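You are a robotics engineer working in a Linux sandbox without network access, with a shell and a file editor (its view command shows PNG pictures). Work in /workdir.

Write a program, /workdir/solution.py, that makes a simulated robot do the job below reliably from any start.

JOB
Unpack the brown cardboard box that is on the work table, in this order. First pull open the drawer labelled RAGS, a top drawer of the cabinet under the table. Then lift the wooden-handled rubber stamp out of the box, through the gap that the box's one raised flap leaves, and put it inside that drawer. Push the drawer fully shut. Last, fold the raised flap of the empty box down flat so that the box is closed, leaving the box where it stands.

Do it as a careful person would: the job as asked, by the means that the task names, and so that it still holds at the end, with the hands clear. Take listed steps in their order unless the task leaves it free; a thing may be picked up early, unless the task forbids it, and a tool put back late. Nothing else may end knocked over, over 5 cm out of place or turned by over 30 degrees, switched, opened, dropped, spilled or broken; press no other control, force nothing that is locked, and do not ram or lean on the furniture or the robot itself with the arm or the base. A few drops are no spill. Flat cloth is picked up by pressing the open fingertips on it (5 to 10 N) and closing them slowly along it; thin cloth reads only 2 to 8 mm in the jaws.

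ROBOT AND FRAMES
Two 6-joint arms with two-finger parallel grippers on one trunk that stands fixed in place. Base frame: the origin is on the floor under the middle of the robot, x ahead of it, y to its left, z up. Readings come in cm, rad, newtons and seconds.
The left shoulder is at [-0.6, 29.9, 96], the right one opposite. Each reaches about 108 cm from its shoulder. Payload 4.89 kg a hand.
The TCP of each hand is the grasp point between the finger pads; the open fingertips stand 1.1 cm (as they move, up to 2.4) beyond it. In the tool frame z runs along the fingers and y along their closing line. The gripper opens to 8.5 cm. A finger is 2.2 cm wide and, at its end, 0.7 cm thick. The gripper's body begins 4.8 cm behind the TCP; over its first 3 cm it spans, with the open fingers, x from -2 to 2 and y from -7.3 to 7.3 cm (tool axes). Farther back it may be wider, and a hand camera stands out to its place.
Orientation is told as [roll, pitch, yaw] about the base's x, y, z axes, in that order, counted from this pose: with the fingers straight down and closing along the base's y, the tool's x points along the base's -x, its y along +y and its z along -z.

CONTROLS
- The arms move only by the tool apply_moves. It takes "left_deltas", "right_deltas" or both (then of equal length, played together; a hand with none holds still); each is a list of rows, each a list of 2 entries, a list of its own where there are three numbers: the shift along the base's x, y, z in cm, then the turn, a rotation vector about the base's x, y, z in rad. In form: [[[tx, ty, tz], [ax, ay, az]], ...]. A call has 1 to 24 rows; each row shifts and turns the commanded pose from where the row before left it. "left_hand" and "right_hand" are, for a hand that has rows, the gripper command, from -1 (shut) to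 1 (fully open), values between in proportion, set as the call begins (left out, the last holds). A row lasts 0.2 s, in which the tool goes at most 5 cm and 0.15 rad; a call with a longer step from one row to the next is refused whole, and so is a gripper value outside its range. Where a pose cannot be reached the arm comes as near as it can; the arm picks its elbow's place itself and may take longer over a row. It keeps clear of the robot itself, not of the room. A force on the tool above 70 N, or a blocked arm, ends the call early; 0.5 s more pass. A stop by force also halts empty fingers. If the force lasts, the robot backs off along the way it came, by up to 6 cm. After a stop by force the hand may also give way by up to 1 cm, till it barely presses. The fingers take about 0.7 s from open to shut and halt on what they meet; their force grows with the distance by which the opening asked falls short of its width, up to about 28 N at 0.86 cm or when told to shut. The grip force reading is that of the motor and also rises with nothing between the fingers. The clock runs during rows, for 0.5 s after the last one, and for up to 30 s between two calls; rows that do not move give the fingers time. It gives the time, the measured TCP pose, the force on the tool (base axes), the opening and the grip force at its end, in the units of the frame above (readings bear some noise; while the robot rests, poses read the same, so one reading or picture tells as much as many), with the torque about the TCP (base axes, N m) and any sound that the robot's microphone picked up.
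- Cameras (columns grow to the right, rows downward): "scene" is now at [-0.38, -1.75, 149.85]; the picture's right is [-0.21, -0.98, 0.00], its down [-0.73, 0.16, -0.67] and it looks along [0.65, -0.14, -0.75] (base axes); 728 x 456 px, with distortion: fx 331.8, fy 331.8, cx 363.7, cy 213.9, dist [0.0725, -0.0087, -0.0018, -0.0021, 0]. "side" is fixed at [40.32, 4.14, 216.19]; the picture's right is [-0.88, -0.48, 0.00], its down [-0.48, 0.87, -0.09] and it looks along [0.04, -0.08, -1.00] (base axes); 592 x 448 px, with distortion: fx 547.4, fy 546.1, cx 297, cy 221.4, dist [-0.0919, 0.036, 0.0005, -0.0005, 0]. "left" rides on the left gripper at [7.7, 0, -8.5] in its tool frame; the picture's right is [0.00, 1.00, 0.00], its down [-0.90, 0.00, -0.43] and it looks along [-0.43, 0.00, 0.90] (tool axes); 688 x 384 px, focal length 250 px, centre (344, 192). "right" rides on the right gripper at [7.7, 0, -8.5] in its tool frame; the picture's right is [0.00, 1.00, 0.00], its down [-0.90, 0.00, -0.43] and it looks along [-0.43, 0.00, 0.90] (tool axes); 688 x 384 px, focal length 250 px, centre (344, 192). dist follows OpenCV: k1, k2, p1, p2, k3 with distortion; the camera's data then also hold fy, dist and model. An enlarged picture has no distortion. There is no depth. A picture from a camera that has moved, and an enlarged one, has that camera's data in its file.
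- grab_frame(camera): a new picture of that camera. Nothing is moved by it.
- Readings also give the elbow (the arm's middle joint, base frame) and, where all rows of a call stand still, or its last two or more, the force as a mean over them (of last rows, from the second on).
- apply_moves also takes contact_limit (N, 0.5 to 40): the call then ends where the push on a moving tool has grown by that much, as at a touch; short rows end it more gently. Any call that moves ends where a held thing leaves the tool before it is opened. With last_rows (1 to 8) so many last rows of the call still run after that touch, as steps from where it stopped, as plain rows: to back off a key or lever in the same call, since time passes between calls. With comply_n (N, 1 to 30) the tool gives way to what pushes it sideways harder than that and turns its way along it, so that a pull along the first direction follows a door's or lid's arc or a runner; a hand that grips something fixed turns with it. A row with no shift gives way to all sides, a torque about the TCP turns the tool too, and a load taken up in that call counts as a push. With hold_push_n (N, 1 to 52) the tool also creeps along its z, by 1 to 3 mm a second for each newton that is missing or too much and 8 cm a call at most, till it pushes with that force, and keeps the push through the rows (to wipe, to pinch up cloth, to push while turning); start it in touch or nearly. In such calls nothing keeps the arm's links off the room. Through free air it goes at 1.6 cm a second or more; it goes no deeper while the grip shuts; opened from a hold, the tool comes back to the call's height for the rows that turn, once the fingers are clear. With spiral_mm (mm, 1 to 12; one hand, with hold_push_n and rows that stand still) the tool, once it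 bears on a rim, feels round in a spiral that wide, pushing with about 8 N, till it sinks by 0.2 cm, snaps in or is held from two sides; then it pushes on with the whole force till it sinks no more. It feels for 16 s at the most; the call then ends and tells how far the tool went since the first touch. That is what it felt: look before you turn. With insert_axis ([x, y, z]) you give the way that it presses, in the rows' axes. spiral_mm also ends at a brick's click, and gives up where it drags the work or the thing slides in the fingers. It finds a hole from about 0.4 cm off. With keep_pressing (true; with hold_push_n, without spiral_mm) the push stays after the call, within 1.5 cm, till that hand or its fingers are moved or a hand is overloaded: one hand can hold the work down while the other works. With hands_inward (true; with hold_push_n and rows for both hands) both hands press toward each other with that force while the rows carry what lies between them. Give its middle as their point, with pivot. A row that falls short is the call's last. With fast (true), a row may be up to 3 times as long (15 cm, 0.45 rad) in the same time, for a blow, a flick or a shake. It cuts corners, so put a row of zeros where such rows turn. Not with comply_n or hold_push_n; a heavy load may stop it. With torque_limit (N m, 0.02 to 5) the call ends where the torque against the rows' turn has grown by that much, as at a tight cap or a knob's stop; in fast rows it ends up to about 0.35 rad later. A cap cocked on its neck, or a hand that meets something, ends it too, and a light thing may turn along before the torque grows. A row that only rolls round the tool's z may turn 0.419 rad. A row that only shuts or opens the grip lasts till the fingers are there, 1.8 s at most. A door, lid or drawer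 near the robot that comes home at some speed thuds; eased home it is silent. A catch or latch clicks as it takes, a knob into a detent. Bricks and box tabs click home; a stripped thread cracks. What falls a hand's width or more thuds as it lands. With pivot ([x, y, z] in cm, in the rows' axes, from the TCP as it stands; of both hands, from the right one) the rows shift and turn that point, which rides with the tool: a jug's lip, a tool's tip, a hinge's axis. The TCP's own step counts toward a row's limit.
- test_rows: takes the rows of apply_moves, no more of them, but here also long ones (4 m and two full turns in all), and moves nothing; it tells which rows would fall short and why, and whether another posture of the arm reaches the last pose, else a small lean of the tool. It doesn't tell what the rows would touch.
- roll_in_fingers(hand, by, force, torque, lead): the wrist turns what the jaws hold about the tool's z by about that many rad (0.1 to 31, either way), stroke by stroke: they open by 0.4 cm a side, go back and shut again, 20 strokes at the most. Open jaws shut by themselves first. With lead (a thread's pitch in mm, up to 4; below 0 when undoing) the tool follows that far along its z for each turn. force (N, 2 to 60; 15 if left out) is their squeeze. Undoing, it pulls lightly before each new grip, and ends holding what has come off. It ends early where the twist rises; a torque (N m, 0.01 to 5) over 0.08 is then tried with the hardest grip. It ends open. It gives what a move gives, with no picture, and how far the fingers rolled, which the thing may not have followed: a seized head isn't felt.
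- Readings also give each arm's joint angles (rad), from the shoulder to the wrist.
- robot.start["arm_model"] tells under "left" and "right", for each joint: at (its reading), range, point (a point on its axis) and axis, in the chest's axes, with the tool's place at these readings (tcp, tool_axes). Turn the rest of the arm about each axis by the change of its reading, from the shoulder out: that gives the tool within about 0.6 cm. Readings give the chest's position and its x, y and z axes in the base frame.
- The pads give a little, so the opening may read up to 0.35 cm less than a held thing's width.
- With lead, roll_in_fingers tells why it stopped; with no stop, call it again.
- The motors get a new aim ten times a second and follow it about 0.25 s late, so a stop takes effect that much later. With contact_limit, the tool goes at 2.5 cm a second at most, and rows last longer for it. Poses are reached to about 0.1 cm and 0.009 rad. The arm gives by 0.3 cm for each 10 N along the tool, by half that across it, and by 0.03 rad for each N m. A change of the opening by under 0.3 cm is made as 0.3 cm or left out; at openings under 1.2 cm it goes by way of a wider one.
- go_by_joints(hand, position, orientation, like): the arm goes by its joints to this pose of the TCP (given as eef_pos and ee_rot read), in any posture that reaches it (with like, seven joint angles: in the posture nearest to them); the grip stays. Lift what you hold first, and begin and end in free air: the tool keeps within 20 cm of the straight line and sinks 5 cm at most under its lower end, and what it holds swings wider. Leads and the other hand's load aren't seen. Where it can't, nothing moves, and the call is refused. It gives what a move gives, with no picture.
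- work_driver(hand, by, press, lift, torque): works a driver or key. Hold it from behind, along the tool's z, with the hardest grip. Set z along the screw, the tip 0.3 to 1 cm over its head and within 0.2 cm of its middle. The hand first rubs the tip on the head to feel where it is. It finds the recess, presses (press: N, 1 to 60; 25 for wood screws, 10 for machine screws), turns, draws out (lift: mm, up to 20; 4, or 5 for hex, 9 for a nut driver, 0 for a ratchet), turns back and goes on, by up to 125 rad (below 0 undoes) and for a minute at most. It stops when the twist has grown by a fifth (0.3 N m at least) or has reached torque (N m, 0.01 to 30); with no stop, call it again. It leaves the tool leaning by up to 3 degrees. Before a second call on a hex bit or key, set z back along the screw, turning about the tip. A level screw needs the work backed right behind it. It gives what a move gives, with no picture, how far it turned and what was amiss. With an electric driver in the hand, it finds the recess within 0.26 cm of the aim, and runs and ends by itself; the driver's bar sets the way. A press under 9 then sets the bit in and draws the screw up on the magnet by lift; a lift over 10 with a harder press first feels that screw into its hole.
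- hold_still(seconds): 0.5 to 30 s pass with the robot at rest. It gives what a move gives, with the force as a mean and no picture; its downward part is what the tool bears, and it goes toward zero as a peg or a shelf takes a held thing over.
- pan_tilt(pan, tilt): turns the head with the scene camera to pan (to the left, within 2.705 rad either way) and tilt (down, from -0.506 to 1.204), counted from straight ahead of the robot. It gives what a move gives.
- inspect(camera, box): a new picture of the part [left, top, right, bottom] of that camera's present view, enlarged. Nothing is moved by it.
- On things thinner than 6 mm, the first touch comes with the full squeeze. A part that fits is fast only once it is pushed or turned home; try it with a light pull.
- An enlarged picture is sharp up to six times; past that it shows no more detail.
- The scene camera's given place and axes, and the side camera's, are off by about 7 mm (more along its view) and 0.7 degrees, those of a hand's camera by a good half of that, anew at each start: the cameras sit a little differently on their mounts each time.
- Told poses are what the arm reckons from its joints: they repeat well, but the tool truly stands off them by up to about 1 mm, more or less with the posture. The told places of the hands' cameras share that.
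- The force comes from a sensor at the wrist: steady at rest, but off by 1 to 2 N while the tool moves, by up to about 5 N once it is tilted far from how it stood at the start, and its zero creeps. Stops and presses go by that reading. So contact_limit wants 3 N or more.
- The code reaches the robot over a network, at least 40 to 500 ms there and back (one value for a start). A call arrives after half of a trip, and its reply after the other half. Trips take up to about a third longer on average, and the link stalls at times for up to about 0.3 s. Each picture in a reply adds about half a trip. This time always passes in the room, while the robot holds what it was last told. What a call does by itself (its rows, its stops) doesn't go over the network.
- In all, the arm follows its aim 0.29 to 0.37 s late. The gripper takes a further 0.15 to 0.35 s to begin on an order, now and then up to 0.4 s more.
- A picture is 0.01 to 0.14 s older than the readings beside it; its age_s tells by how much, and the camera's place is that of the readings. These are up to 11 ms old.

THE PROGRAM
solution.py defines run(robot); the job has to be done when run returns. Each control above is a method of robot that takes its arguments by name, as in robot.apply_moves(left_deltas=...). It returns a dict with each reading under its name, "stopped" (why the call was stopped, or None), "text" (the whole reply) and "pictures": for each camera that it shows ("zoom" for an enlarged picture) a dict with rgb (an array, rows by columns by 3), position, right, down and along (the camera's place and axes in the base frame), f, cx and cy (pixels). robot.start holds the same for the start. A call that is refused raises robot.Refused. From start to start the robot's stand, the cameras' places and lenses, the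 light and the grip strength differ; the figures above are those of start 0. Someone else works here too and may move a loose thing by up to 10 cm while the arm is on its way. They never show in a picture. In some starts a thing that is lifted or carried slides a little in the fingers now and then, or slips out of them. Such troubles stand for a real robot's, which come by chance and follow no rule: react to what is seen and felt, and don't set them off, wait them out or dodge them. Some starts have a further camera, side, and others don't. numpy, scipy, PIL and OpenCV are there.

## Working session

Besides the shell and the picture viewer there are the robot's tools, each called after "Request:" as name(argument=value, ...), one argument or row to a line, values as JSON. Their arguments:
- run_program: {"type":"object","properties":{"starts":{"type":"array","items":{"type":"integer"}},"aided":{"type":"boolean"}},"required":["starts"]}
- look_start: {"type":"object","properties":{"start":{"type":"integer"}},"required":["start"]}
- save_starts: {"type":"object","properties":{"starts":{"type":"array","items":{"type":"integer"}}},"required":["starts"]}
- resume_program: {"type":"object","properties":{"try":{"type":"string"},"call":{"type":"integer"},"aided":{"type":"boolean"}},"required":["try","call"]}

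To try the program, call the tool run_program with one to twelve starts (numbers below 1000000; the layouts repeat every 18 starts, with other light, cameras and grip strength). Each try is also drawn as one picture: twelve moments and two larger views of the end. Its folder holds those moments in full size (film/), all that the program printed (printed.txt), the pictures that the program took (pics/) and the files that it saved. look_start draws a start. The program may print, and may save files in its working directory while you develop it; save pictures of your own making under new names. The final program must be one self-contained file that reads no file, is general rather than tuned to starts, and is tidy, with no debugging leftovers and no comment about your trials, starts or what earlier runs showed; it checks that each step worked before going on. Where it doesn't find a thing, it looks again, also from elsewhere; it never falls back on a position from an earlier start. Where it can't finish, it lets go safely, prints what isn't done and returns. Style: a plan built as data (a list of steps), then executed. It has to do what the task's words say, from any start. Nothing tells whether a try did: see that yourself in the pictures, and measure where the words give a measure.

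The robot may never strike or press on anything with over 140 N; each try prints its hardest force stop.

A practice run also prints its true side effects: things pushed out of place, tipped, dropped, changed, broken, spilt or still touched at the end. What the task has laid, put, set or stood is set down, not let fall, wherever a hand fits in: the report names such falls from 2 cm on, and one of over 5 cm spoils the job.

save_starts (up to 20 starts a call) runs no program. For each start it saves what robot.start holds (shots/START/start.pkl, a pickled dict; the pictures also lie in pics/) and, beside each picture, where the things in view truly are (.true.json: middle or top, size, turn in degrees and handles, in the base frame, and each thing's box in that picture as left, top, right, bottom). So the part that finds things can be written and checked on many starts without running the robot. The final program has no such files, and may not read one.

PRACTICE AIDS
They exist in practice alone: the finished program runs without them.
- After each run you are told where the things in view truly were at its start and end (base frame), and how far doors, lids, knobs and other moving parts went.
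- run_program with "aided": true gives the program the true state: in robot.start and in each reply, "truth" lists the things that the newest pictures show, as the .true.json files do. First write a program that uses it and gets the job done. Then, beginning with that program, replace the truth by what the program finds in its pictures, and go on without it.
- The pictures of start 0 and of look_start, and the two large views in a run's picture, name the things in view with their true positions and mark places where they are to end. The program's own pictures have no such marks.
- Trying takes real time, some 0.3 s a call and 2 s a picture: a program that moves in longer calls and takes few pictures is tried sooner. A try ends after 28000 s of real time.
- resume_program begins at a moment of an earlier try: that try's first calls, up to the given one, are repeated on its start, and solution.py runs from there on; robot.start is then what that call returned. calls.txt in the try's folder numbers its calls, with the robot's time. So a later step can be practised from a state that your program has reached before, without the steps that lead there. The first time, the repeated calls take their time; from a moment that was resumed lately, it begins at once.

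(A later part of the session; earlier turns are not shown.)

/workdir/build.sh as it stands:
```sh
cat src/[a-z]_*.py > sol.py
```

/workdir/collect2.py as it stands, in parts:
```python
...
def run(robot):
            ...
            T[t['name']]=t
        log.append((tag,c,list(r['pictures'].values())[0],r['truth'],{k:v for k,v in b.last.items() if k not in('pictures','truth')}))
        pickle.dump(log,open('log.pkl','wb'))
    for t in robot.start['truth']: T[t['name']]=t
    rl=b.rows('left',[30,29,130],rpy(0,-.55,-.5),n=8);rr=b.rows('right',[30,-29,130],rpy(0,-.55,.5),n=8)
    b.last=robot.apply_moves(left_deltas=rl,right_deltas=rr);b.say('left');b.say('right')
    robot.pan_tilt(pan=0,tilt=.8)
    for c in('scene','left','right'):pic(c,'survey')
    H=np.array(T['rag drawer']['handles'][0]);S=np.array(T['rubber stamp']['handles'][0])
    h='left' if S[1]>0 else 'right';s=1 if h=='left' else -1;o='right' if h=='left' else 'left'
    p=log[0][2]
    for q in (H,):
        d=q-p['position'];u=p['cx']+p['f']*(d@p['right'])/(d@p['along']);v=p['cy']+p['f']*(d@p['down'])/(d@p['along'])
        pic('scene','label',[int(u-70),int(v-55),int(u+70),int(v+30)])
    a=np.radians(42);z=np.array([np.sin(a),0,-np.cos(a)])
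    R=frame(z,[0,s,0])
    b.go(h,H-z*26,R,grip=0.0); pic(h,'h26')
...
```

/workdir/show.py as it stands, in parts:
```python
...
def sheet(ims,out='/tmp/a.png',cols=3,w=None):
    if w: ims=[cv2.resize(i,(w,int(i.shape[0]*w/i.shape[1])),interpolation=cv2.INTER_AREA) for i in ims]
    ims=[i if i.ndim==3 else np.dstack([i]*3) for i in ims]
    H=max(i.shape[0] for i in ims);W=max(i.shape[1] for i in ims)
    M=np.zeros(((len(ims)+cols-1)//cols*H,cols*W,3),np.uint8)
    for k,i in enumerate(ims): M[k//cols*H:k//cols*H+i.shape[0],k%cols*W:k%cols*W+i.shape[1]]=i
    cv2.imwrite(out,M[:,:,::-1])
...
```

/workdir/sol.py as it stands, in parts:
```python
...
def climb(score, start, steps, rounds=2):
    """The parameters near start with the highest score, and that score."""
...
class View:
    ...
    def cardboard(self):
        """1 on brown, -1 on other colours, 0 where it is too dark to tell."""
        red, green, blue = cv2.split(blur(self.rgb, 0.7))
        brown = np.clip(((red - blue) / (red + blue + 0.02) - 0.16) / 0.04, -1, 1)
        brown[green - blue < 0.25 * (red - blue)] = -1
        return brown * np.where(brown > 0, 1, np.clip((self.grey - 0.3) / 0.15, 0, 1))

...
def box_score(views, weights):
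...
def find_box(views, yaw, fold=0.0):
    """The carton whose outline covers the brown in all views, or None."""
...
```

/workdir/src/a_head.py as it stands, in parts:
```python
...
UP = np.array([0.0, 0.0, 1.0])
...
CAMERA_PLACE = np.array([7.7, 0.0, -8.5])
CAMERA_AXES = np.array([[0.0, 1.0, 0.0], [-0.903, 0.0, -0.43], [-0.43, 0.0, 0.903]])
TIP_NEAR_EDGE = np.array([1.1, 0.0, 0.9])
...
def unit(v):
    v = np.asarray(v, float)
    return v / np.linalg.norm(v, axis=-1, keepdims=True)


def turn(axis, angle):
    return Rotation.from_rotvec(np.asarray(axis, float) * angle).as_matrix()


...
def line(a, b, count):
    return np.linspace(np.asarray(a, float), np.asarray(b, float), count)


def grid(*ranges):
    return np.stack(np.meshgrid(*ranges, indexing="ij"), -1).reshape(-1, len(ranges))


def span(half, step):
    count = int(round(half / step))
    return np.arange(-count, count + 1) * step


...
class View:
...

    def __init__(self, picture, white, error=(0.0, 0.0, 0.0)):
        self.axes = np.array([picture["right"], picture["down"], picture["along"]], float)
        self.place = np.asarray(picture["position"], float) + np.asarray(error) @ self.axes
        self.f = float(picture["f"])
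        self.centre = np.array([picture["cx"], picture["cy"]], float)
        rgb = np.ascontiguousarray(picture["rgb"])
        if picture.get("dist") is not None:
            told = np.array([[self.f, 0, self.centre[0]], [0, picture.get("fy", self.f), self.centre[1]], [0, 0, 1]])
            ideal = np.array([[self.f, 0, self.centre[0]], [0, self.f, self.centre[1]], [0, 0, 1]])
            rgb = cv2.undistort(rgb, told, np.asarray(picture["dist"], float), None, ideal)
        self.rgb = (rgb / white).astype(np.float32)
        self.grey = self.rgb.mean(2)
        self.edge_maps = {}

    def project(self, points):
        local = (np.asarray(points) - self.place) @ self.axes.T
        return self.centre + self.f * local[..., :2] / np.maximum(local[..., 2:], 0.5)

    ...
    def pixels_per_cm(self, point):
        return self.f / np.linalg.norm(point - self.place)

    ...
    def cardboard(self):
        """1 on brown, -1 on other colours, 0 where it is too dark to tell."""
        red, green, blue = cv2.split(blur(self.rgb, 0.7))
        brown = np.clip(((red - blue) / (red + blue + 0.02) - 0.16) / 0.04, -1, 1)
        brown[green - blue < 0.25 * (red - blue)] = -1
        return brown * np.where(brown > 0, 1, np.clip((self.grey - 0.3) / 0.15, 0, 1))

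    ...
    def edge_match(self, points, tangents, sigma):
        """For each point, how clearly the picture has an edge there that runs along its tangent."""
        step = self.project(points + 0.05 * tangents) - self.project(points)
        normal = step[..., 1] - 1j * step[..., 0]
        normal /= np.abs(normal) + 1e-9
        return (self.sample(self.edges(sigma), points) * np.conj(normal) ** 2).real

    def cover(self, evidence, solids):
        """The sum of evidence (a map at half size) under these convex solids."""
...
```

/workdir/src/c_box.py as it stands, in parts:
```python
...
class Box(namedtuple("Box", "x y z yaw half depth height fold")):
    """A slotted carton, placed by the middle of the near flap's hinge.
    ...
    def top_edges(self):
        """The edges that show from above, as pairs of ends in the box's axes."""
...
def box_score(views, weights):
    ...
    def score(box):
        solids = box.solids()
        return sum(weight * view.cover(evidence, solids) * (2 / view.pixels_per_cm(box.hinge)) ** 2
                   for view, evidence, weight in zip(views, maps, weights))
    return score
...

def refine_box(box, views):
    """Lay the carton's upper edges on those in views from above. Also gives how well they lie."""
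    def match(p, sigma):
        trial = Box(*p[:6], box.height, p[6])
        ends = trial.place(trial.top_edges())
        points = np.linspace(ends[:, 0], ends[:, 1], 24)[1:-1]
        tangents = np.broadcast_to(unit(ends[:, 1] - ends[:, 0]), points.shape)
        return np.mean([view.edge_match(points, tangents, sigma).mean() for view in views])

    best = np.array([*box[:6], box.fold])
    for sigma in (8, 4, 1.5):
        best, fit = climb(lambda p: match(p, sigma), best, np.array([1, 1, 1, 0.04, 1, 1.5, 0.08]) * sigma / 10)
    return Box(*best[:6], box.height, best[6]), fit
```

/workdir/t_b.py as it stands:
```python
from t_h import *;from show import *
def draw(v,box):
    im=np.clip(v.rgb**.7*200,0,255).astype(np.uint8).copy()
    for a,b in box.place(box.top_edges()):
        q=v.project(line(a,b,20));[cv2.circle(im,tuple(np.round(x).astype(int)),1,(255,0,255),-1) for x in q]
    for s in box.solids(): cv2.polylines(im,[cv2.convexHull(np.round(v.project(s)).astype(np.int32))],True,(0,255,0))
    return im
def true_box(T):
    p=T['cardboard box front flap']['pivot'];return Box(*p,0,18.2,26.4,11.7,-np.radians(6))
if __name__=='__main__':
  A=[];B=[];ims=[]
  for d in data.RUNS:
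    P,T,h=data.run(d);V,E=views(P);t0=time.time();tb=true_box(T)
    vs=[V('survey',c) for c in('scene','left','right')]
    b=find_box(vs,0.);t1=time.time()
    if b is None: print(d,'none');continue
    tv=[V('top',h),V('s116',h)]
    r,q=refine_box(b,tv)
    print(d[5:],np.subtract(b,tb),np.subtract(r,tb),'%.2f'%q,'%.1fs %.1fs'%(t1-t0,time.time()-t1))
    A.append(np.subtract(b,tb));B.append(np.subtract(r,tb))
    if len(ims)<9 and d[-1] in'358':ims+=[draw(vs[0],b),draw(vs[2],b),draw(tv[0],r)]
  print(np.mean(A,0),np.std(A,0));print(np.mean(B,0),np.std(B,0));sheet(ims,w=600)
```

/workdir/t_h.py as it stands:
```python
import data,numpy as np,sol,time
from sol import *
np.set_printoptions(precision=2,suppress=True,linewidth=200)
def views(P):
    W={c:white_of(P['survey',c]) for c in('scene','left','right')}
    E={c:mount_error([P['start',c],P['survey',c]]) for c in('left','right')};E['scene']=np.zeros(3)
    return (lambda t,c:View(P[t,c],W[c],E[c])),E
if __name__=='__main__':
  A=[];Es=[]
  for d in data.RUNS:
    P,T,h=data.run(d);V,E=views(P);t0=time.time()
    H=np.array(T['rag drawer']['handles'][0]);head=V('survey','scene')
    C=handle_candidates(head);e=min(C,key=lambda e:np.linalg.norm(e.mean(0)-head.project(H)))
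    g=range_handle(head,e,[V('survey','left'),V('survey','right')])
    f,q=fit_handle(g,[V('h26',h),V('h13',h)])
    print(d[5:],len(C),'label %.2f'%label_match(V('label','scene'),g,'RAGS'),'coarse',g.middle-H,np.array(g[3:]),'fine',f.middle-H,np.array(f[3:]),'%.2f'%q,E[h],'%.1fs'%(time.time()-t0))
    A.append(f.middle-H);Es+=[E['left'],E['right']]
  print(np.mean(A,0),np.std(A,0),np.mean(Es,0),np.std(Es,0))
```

View /tmp/a.png

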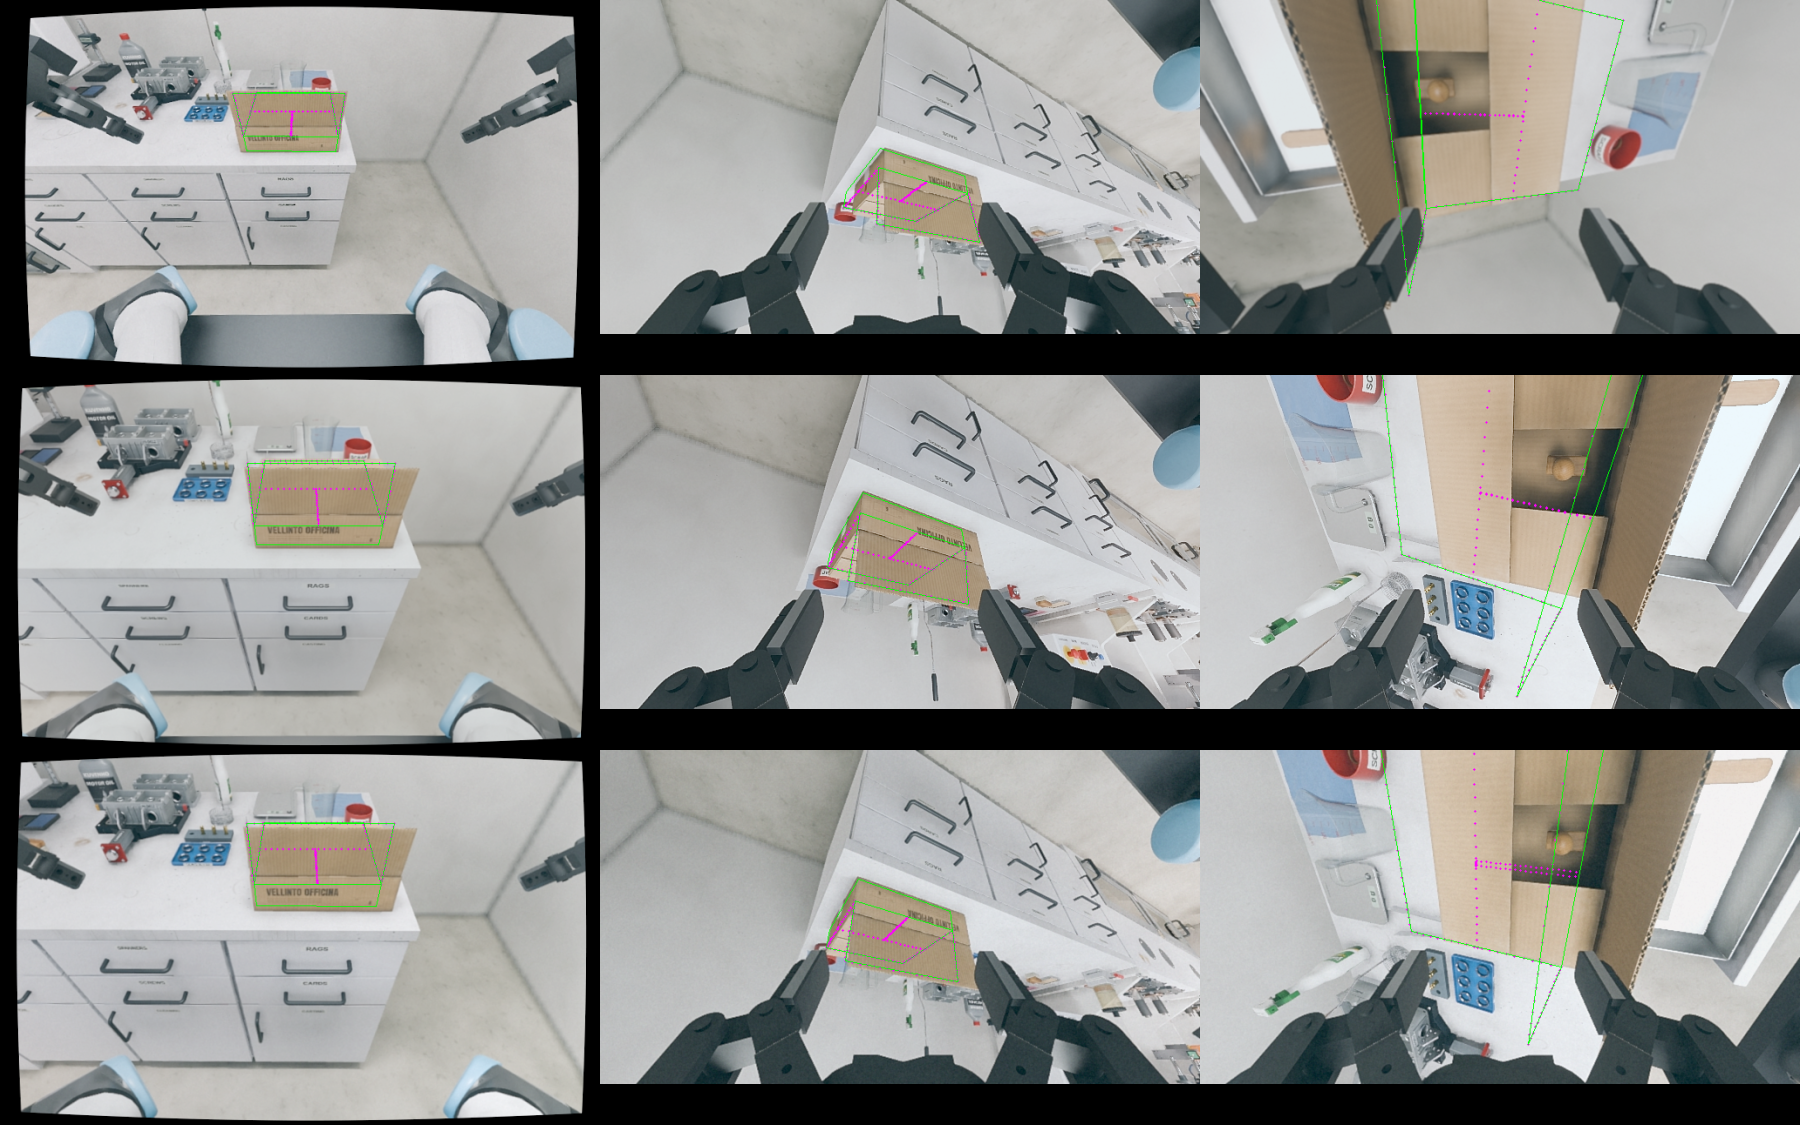

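```bash
cd /workdir && cat > t.py <<'E'
from t_b import *
ims=[]
for d in data.RUNS[:24:4]:
    P,T,h=data.run(d);V,E=views(P);tb=true_box(T)
    vs=[V('survey',c) for c in('scene','left','right')]
    sc=box_score(vs,[.3,1,1]);b=find_box(vs,0.)
    f,s=climb(lambda p:sc(Box(*p)),tb,[1,1,1,.04,1,1,1,.1],rounds=3)
    print(sc(b),sc(tb),s,f-tb)
    if len(ims)<6: ims+=[((v.cardboard()+1)*127).astype(np.uint8) for v in vs]
sheet(ims,w=600)
E
python3 t.py
```

```text
1615.9554751813093 1342.060954206511 5985.59243727068 [  98.63   15.04 -128.45    0.14   -2.17  319.39  -11.68   -0.52]
1640.754138892255 1315.9038941681501 2181.8346806552518 [ 17.59   0.66 -27.62  -0.01  -3.3   57.74 -11.7   -0.29]
1814.4235039581035 1508.6275033042552 2682.353692362722 [ 27.13   1.58 -33.64   0.01  -2.    82.65 -11.73  -0.46]
1797.6623373715784 1528.0449556102953 701917.7942805222 [ 1322.09   214.55 -1348.54     0.16     3.54  3807.43   -99.42    -0.68]
1843.7593883550542 1511.7368344492688 21784.763342022674 [ 209.3    14.18 -211.86    0.06    1.23  606.24  -11.7    -0.67]
1483.2987308306267 1136.0096175019921 1854.9974495581698 [ 16.13  -0.23 -24.56  -0.01  -2.83  50.75 -11.72  -0.29]
```

View /tmp/a.png

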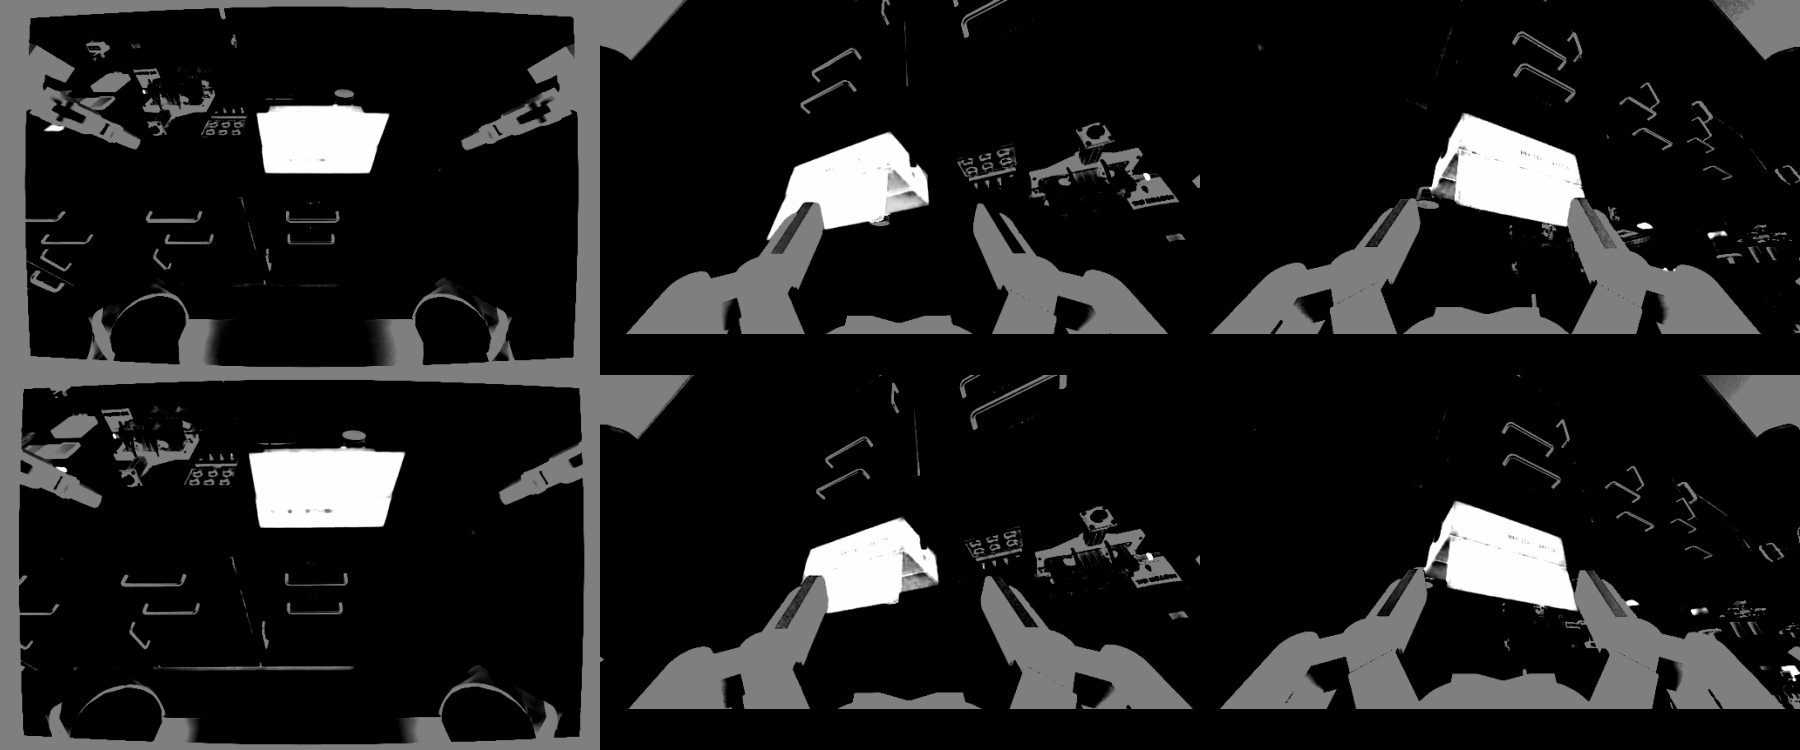

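```bash
cd /workdir && python3 - <<'E'
s=open('src/c_box.py').read()
s=s.replace("""        return sum(weight * view.cover(evidence, solids) * (2 / view.pixels_per_cm(box.hinge)) ** 2
                   for view, evidence, weight in zip(views, maps, weights))""","""        return sum(weight * view.cover(evidence, solids) for view, evidence, weight in zip(views, maps, weights))""")
open('src/c_box.py','w').write(s)
s=open('src/a_head.py').read()
s=s.replace("- 0.16) / 0.04","- 0.13) / 0.04")
open('src/a_head.py','w').write(s)
E
sh build.sh; python3 t_b.py
```

```text
007_start1 [-0.57 -0.08  0.46 -0.01 -0.5  -2.57 -0.39  0.04] [ 0.16 -0.37  0.16 -0.   -0.22 -0.22 -0.39 -0.  ] 0.38 0.5s 0.6s
007_start3 [ 0.2  -0.24 -0.63 -0.01 -0.54 -1.13 -0.97  0.02] [ 0.19  0.27 -0.03 -0.   -0.16 -0.06 -0.97 -0.02] 0.37 0.5s 0.5s
008_start10 [ 0.03 -0.15 -0.83 -0.   -0.54  0.13 -1.37  0.03] [ 0.13 -0.22  0.19 -0.01 -0.13 -0.06 -1.37  0.01] 0.38 0.5s 0.6s
008_start11 [ 0.35  0.02 -0.96 -0.01 -0.57  0.42 -1.38 -0.  ] [ 0.06  0.18 -0.1   0.    0.11  0.33 -1.38  0.02] 0.36 0.4s 0.6s
008_start12 [ 0.5  -0.18 -0.65 -0.01 -0.48 -0.83 -0.65  0.03] [ 0.17 -0.17  0.25 -0.01 -0.1   0.   -0.65  0.  ] 0.36 0.5s 0.5s
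008_start2 [ 0.41  0.05 -0.47 -0.   -0.42 -0.83 -0.97  0.04] [ 0.24 -0.14  0.37 -0.   -0.21 -0.14 -0.97  0.01] 0.39 0.5s 0.5s
008_start4 [ 0.58  0.3  -1.68 -0.02 -0.56  0.62 -2.19  0.12] [ 0.21 -0.26  0.46  0.   -0.28 -0.21 -2.19  0.23] 0.37 0.4s 0.6s
008_start5 [ 0.05 -0.17 -0.15 -0.   -0.23 -3.01 -0.59  0.2 ] [ 0.15 -0.15  0.05 -0.   -0.06  0.04 -0.59  0.28] 0.36 0.5s 0.6s
008_start6 [ 0.11 -0.33 -0.37  0.01 -0.44 -1.27 -0.55 -0.  ] [ 0.48 -0.36  0.58  0.   -0.68 -0.94 -0.55 -0.02] 0.40 0.5s 0.5s
008_start7 [ 0.07 -0.24 -1.15 -0.01 -0.48  0.1  -1.6   0.05] [ 0.03  0.07 -0.18  0.    0.1   0.31 -1.6  -0.01] 0.39 0.5s 0.6s
008_start8 [-0.03 -0.12 -0.73  0.   -0.46 -1.57 -1.25  0.17] [-0.11 -0.08 -0.21 -0.01  0.17  0.36 -1.25  0.26] 0.36 0.5s 0.6s
008_start9 [-0.25 -0.58 -0.87  0.   -0.73  0.17 -1.72  0.04] [ 0.15 -0.12  0.18 -0.01 -0.13 -0.08 -1.72  0.01] 0.40 0.5s 0.5s
011_start10 [ 0.06 -0.13 -0.12 -0.01 -0.47 -1.27 -0.63  0.03] [ 0.08 -0.18 -0.06 -0.    0.03  0.14 -0.63 -0.02] 0.37 0.5s 0.6s
011_start13 [ 0.26  0.28 -0.56 -0.01 -0.55 -0.14 -1.48  0.02] [-0.01  0.01  0.08 -0.   -0.    0.14 -1.48 -0.02] 0.41 0.5s 0.5s
011_start14 [-0.2   0.04  0.53 -0.01 -0.44 -2.23 -0.35  0.01] [-0.09 -0.37 -0.08 -0.01  0.28  0.46 -0.35 -0.01] 0.35 0.4s 0.6s
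011_start15 [ 0.39  0.04 -0.49 -0.   -0.56 -0.27 -1.41  0.01] [ 0.05  0.18  0.23  0.   -0.11  0.03 -1.41 -0.  ] 0.37 0.4s 0.7s
011_start16 [ 0.5  -0.11 -0.11 -0.   -0.39 -1.48 -0.27 -0.02] [ 0.28 -0.24  0.55 -0.   -0.35 -0.33 -0.27 -0.02] 0.38 0.5s 0.6s
011_start17 [ 0.02 -0.3  -0.02 -0.01 -0.52 -0.86 -1.11 -0.02] [ 0.09  0.28 -0.06 -0.01 -0.12 -0.04 -1.11  0.01] 0.38 0.5s 0.5s
011_start18 [ 0.3  -0.16 -0.37  0.   -0.36 -1.27 -0.75  0.02] [ 0.36 -0.37  0.35 -0.   -0.36 -0.4  -0.75 -0.01] 0.40 0.5s 0.5s
011_start19 [ 0.35 -0.3  -0.03 -0.01 -0.23 -1.54 -0.5   0.02] [ 0.3  -0.24  0.56 -0.01 -0.27 -0.22 -0.5   0.01] 0.38 0.5s 0.6s
011_start20 [ 0.35 -0.03 -0.48 -0.01 -0.34 -3.24 -0.69  0.26] [ 0.35 -0.41  0.47 -0.   -0.27 -0.2  -0.69  0.26] 0.33 0.5s 0.6s
011_start21 [-0.24 -0.22  0.14 -0.01 -0.54 -1.44 -0.83  0.03] [ 0.05  0.11 -0.02 -0.    0.1   0.26 -0.83 -0.02] 0.37 0.6s 0.6s
011_start22 [-0.1  -0.1  -0.05 -0.01 -0.62 -1.06 -0.73 -0.  ] [ 0.03 -0.19  0.   -0.01  0.    0.16 -0.73 -0.02] 0.41 0.6s 0.5s
011_start4 [ 0.68  0.35 -0.92 -0.01 -0.44 -1.   -1.4   0.11] [ 0.17 -0.29  0.35  0.   -0.18 -0.06 -1.4   0.26] 0.37 0.5s 0.7s
[ 0.16 -0.1  -0.44 -0.01 -0.48 -1.06 -0.99  0.05] [0.3  0.21 0.5  0.01 0.11 1.   0.49 0.07]
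[ 0.15 -0.13  0.17 -0.   -0.12 -0.03 -0.99  0.05] [0.14 0.21 0.24 0.   0.2  0.29 0.49 0.11]
```

View /tmp/a.png

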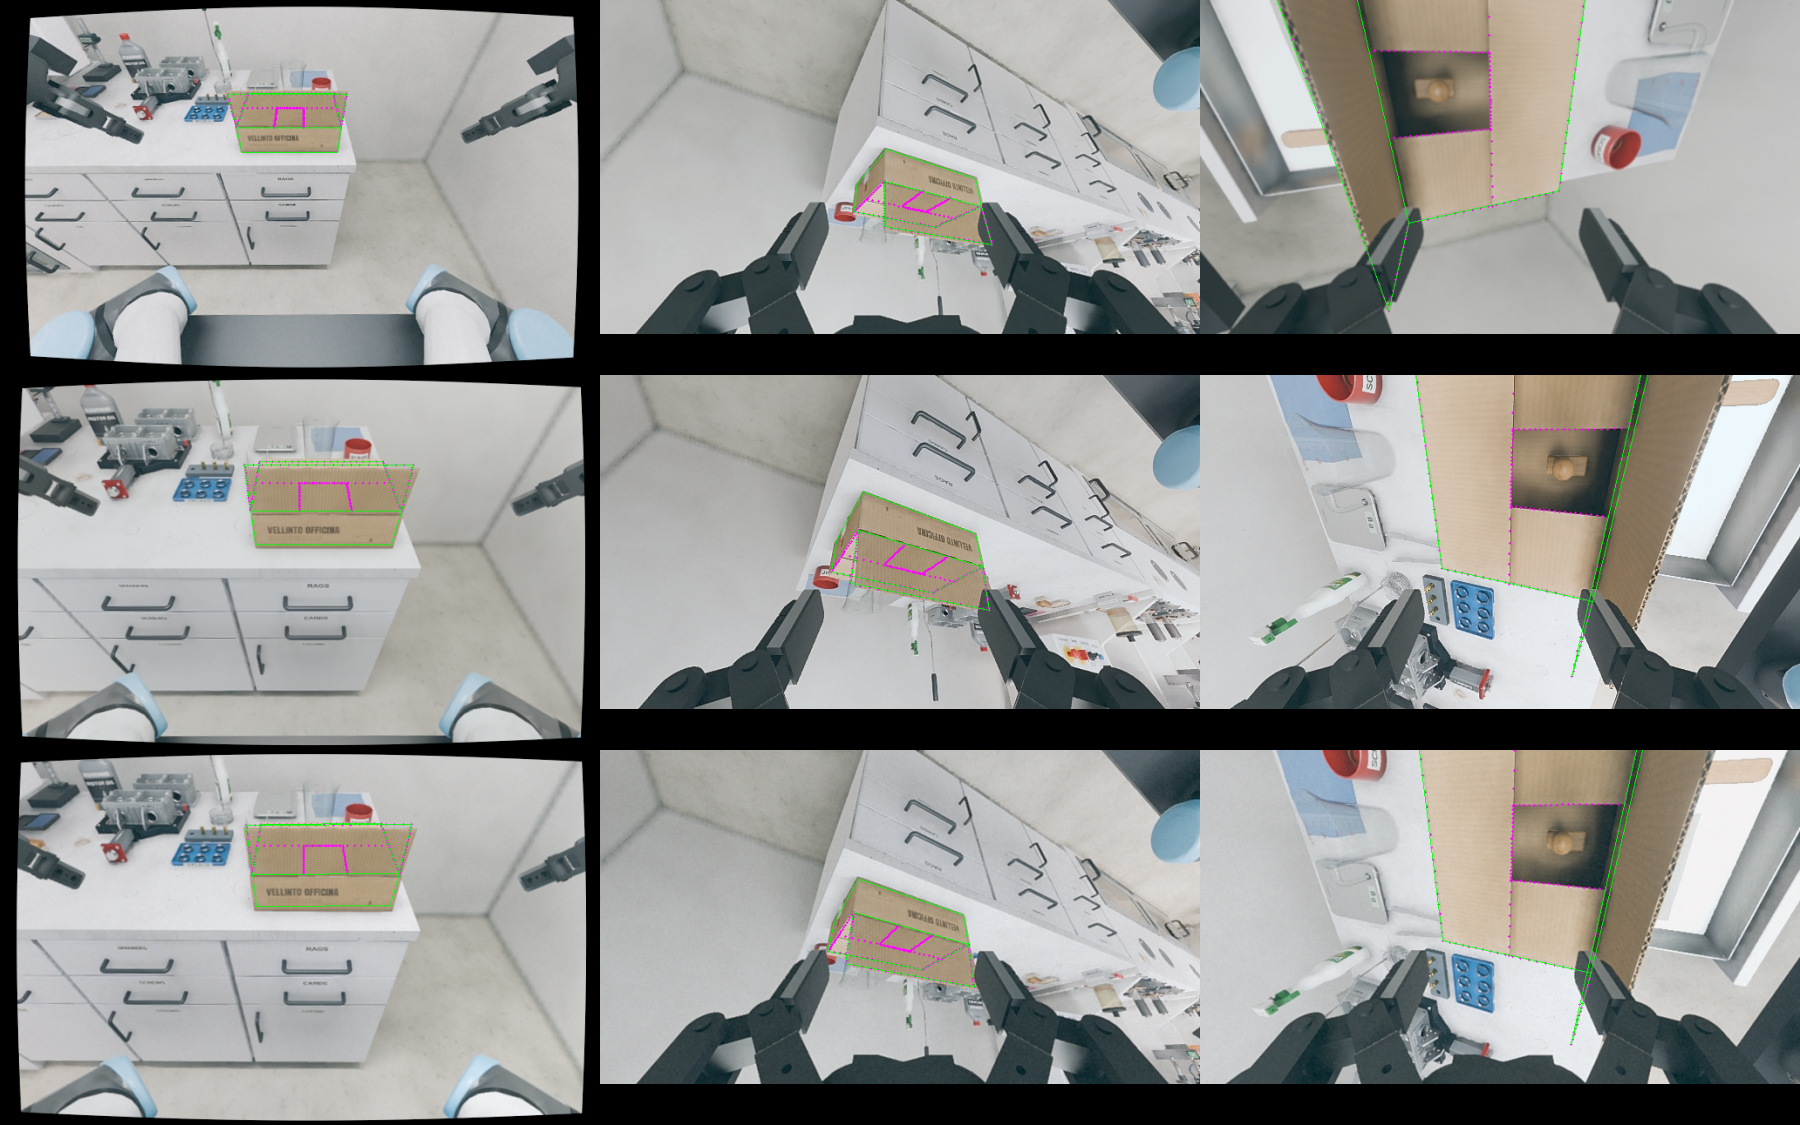

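```bash
cd /workdir && python3 - <<'E'
s=open('src/c_box.py').read()
i=s.index('def refine_box')
s=s[:i]+'''def follow_box(box, views, weights):
    """The same carton where the views now show it, with its flap as it now stands."""
    score = box_score(views, weights)

    def moved(p):
        return box._replace(x=p[0], y=p[1], yaw=p[2], fold=p[3])

    fits = [climb(lambda p: score(moved(p)), [box.x, box.y, box.yaw, box.fold + more], [2, 2, 0.08, 0.15])
            for more in (0.0, -0.35)]
    return moved(max(fits, key=lambda fit: fit[1])[0])


def refine_box(box, views):
    """Lay the carton's upper edges on those in views from above. Also gives how well they lie."""
    def match(p, sigma):
        trial = Box(*p[:6], box.height + p[2] - box.z, p[6])
        ends = trial.place(trial.top_edges())
        points = np.linspace(ends[:, 0], ends[:, 1], 24)[1:-1]
        tangents = np.broadcast_to(unit(ends[:, 1] - ends[:, 0]), points.shape)
        return np.mean([view.edge_match(points, tangents, sigma).mean() for view in views])

    best = np.array([*box[:6], box.fold])
    for sigma in (8, 4, 1.5):
        best, fit = climb(lambda p: match(p, sigma), best, np.array([1, 1, 1, 0.04, 1, 1.5, 0.08]) * sigma / 10)
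    return Box(*best[:6], box.height + best[2] - box.z, best[6]), fit


'''
open('src/c_box.py','w').write(s)
s=open('t_b.py').read()
s=s.replace("r,q=refine_box(b,tv)","r,q=refine_box(follow_box(b,tv[:1],[1]),tv)").replace("    print(d[5:],np.subtract(b,tb),np.subtract(r,tb),'%.2f'%q,'%.1fs %.1fs'%(t1-t0,time.time()-t1))\n","")
s=s.replace("print(np.mean(B,0),np.std(B,0))","print(np.mean(B,0),np.std(B,0),np.abs(B).max(0))")
open('t_b.py','w').write(s)
E
cat > src/d_stamp.py <<'E'
# ---------------------------------------------------------------- the stamp

# An office stamp, in its own axes: from the middle of its rubber face, z along its handle.
BLOCK = np.array([6.1, 3.2, 1.75])
KNOB_HEIGHT, KNOB_RADIUS = 6.15, 1.58
NECK = np.array([[1.9, 0.8], [3.2, 0.72], [5.4, 1.47]])

# The ways it can rest: its turn, and how high its knob then is.
RESTS = {"upright": (np.eye(3), KNOB_HEIGHT),
         "on its side": (turn([1, 0, 0], np.pi / 2), KNOB_RADIUS),
         "on its end": (turn([0, 1, 0], np.radians(107)), KNOB_RADIUS)}


class Stamp(namedtuple("Stamp", "x y z yaw rest")):
    """The stamp, placed by the middle of its knob."""

    @property
    def knob(self):
        return np.array(self[:3])

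    @property
    def axes(self):
        return turn(UP, self.yaw) @ RESTS[self.rest][0]

    @property
    def ground(self):
        return self.z - RESTS[self.rest][1]

    def place(self, local):
        return self.knob + (np.asarray(local, float) - [0, 0, KNOB_HEIGHT]) @ self.axes.T

    def outline(self, eye):
        """The points and tangents of the edges that show from the eye."""
        axis, sight = self.axes[:, 2], unit(self.knob - eye)
        spokes, tangents = (part[0] for part in ring(sight[None], 32))
        free = spokes @ axis > -0.45
        knob = (self.knob + KNOB_RADIUS * spokes[free], tangents[free])

        pairs, across = [], unit(np.cross(axis, sight))
        for s, k in product((-1, 1), range(len(NECK) - 1)):
            pairs.append([self.place([0, 0, z]) + s * r * across for z, r in NECK[k:k + 2]])
        middle = self.place([0, 0, BLOCK[2] / 2])
        local_eye = (eye - middle) @ self.axes
        for k, s, t in product(range(3), (-1, 1), (-1, 1)):
            signs = np.roll([0, s, t], k)
            if (signs * local_eye > BLOCK / 2).any():
                pairs.append([middle + self.axes @ ((signs + e * np.eye(3)[k]) * BLOCK / 2) for e in (-0.9, 0.9)])
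        counts = [int(np.linalg.norm(b - a) / 0.5) + 1 for a, b in pairs]
        points = np.vstack([line(a, b, n) for (a, b), n in zip(pairs, counts)])
        along = np.repeat([unit(b - a) for a, b in pairs], counts, axis=0)
        shown = np.linalg.norm(np.cross(unit(points - eye), self.knob - eye), axis=1) > KNOB_RADIUS + 0.05
        return np.vstack([knob[0], points[shown]]), np.vstack([knob[1], along[shown]])


def ring(sights, count):
    """For each line of sight, the spokes and tangents of a unit circle that faces it."""
    first = unit(np.cross(sights, [0.6, 0.8, 0.001]))[:, None]
    second = np.cross(sights[:, None], first)
    angles = np.linspace(0, 2 * np.pi, count, endpoint=False)[:, None]
    return np.cos(angles) * first + np.sin(angles) * second, np.cos(angles) * second - np.sin(angles) * first


def in_sight(view, points, box):
    """Which points the view shows: within its frame, and through the gap if they are in the box."""
    pixels = view.project(points)
    shown = ((pixels > 2) & (pixels < view.limits)).all(-1)
    if box is not None:
        eye, local = box.local(view.place), box.local(points)
        rim = local + (eye - local) * (local[..., 2:] / (local[..., 2:] - eye[2]))
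        inside = (local[..., 2] < 0) & (np.abs(local[..., :2] - [box.flap, 0]) < [box.flap, box.half]).all(-1)
        through = (np.abs(rim[..., :2] - [box.flap / 2, 0]) < [box.flap / 2 - 0.3, box.gap_half - 0.3]).all(-1)
        shown &= through | ~inside
    return shown


def edge_score(views, outlines, box, sigma):
    """The mean match of the points that show, marked down where few of them do."""
    total = count = 0.0
    for view, (points, tangents) in zip(views, outlines):
        shown = in_sight(view, points, box)
        total = total + (view.edge_match(points, tangents, sigma) * shown).sum(-1)
        count = count + shown.sum(-1)
    return total / (count + 0.4 * outlines[0][0].shape[-2])


def find_stamp(views, spots, box, slack=0.4, rests=tuple(RESTS)):
    """The likeliest stamp on the ground at these spots (known within slack), and its score."""
    def score(stamp, sigma):
        return edge_score(views, [stamp.outline(view.place) for view in views], box, sigma)

    guesses = []
    for height in {RESTS[rest][1] for rest in rests}:
        knobs = (spots[:, None] + np.outer(height + span(slack, 0.4), UP)).reshape(-1, 3)
        rings = [ring(unit(knobs - view.place), 20) for view in views]
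        roundness = edge_score(views, [(knobs[:, None] + KNOB_RADIUS * r, t) for r, t in rings], box, 2)
        for _ in range(5):
            knob = knobs[roundness.argmax()]
            roundness[np.linalg.norm((knobs - knob)[:, :2], axis=1) < 1.0] = -1
            guesses += [max((Stamp(*knob, yaw, rest) for yaw in np.arange(0, 2 * np.pi, np.pi / 18)),
                            key=lambda stamp: score(stamp, 2))
                        for rest in rests if RESTS[rest][1] == height]
    fits = []
    for guess in sorted(guesses, key=lambda stamp: -score(stamp, 2))[:3]:
        best, fit = climb(lambda p: score(Stamp(*p, guess.rest), 1) - max(abs(p[2] - guess.z) - 0.5, 0),
                          guess[:4], [0.2, 0.2, 0.3, 0.06])
        fits.append((Stamp(*best, guess.rest), fit))
    return max(fits, key=lambda fit: fit[1])


E
python3 - <<'E'
s=open('/workdir/src/a_head.py').read()
s=s.replace("""    def __init__(self, picture, white, error=(0.0, 0.0, 0.0)):
""","""    def __init__(self, picture, white, error=None):
""").replace("""np.asarray(picture["position"], float) + np.asarray(error) @ self.axes
""","""np.asarray(picture["position"], float)
""").replace("""        self.edge_maps = {}
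""","""        self.limits = np.array(self.grey.shape[::-1]) - 3.0
        self.edge_maps = {}
        if error is not None:
            self.place = self.place + error @ self.axes
            tip = CAMERA_AXES @ (TIP_NEAR_EDGE + [0, 0, 1.3] - CAMERA_PLACE) - error
            self.limits[1] = min(self.limits[1], self.centre[1] + self.f * tip[1] / tip[2] - 2)
""")
open('/workdir/src/a_head.py','w').write(s)
E
sed -i "s/E\['scene'\]=np.zeros(3)/E['scene']=None/" t_h.py; sh build.sh; python3 t_b.py; cat > t_s.py <<'E'
from t_b import *
def drawst(v,st,r=110):
    im=np.clip(v.rgb**.6*220,0,255).astype(np.uint8).copy();c=v.project(st.knob).astype(int)
    im=cv2.resize(im,None,fx=2,fy=2)
    for q in v.project(st.outline(v.place)[0]): cv2.circle(im,tuple(np.round(2*q+.5).astype(int)),1,(255,0,255),-1)
    return cv2.getRectSubPix(im,(2*r,2*r),tuple(2.*c))
def floor_spots(b,z=None): return b.place(grid(np.arange(1.5,b.flap+8,.35),span(b.gap_half+8,.35),[(.6-b.height) if z is None else z-b.z]))
if __name__=='__main__':
  A=[];ims=[]
  for d in data.RUNS:
    P,T,h=data.run(d);V,E=views(P);tb=true_box(T);t0=time.time()
    tv=[V('top',h),V('s116',h),V('s109',h)]
    sp=tb.place(grid(np.arange(1.5,tb.flap,.35),span(tb.gap_half,.35),[-10]))
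    st,q=find_stamp(tv,sp,tb,slack=2,rests=('upright',))
    e=st.knob-T['rubber stamp']['handles'][0];R=tv[2].axes;tx=unit([R[1,0],R[1,1],0])*-1;ty=R[0]
    A.append([e@tx,e@ty,e[2]]);t1=time.time()
    s2,q2=find_stamp(tv,floor_spots(tb,94.6),tb,rests=('on its side','on its end'))
    print(d[5:],h,np.array(A[-1]),'yaw %.2f q %.2f  other %.2f'%(st.yaw,q,q2),'%.1fs %.1fs'%(t1-t0,time.time()-t1),E[h])
    if len(ims)<16 and d[-1] in '0369':ims+=[drawst(v,st) for v in tv[::2]]
  print(np.mean(A,0),np.std(A,0));sheet(ims,cols=8)
E
python3 t_s.py
```

```text
[ 0.16 -0.1  -0.44 -0.01 -0.48 -1.06 -0.99  0.05] [0.3  0.21 0.5  0.01 0.11 1.   0.49 0.07]
[ 0.16 -0.21  0.18 -0.   -0.04 -0.06 -0.38 -0.01] [0.16 0.52 0.25 0.   0.5  0.33 0.45 0.02] [0.49 2.53 0.61 0.01 2.07 0.98 1.18 0.03]
007_start1 right [-0.03  0.12 -0.44] yaw 3.14 q 0.42  other 0.22 3.4s 3.1s [ 0.35  0.22 -0.48]
007_start3 left [ 0.07 -0.03 -0.28] yaw 0.07 q 0.43  other 0.23 3.0s 3.6s [-0.07 -0.18  0.16]
008_start10 right [-0.07  0.03 -0.35] yaw 3.16 q 0.43  other 0.23 2.8s 3.4s [ 0.31  0.2  -0.63]
008_start11 left [ 0.08 -0.02 -0.19] yaw 0.05 q 0.44  other 0.21 3.0s 3.7s [ 0.09 -0.44  0.49]
008_start12 right [ 0.   -0.07 -0.26] yaw 3.11 q 0.44  other 0.26 2.8s 3.4s [-0.03  0.45 -0.55]
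008_start2 right [-0.06 -0.13 -0.19] yaw 3.12 q 0.43  other 0.25 2.6s 3.3s [-0.05 -0.15 -0.18]
008_start4 right [ 0.01 -0.09  0.  ] yaw 3.11 q 0.42  other 0.25 2.8s 3.6s [ 0.3  -0.15 -0.33]
008_start5 right [-0.05 -0.06 -0.23] yaw 3.10 q 0.44  other 0.23 2.8s 3.8s [-0.02 -0.5   0.03]
008_start6 right [0.05 0.03 0.06] yaw 3.11 q 0.42  other 0.23 3.4s 3.7s [ 0.44 -0.59 -0.18]
008_start7 left [-0.03 -0.   -0.2 ] yaw 0.06 q 0.42  other 0.25 3.1s 3.6s [-0.25 -0.29 -0.33]
008_start8 right [-0.18  0.07 -0.4 ] yaw 3.12 q 0.44  other 0.23 3.4s 3.3s [-0.08  0.07 -0.7 ]
008_start9 right [-0.14 -0.04 -0.31] yaw 3.14 q 0.43  other 0.24 3.0s 3.6s [-0.25  0.17 -0.33]
011_start10 right [-0.02  0.06 -0.33] yaw 3.08 q 0.44  other 0.24 2.9s 3.6s [ 0.31  0.2  -0.63]
011_start13 right [-0.25 -0.04 -0.15] yaw 3.12 q 0.45  other 0.24 3.0s 3.6s [ 0.31 -0.57  0.3 ]
011_start14 right [ 0.08  0.23 -0.15] yaw 3.08 q 0.44  other 0.24 3.4s 3.9s [ 0.28 -0.08 -0.55]
011_start15 left [-0.04 -0.02 -0.22] yaw 0.06 q 0.43  other 0.21 2.7s 3.6s [-0.34 -0.08  0.68]
011_start16 right [ 0.01 -0.1  -0.14] yaw 3.10 q 0.42  other 0.27 3.2s 3.9s [0.19 0.26 0.09]
011_start17 left [-0.07 -0.08 -0.37] yaw 0.04 q 0.45  other 0.24 2.9s 3.8s [0.42 0.17 0.36]
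011_start18 right [ 0.11  0.04 -0.17] yaw 3.10 q 0.46  other 0.25 3.1s 4.0s [-0.4  0.   0.3]
011_start19 right [ 0.11 -0.12 -0.03] yaw 3.12 q 0.43  other 0.26 3.4s 4.1s [0.39 0.35 0.09]
011_start20 right [ 0.19 -0.06 -0.15] yaw 3.08 q 0.42  other 0.26 2.9s 3.7s [0.02 0.3  0.55]
011_start21 left [-0.1  -0.01 -0.34] yaw 0.08 q 0.45  other 0.23 3.6s 3.8s [ 0.25 -0.52 -0.18]
011_start22 right [-0.08  0.04 -0.34] yaw 3.11 q 0.45  other 0.25 3.2s 3.7s [-0.1   0.17 -0.18]
011_start4 right [ 0.04 -0.03 -0.08] yaw 3.07 q 0.43  other 0.27 3.2s 3.7s [ 0.3  -0.15 -0.33]
[-0.02 -0.01 -0.22] [0.1  0.08 0.13]
```

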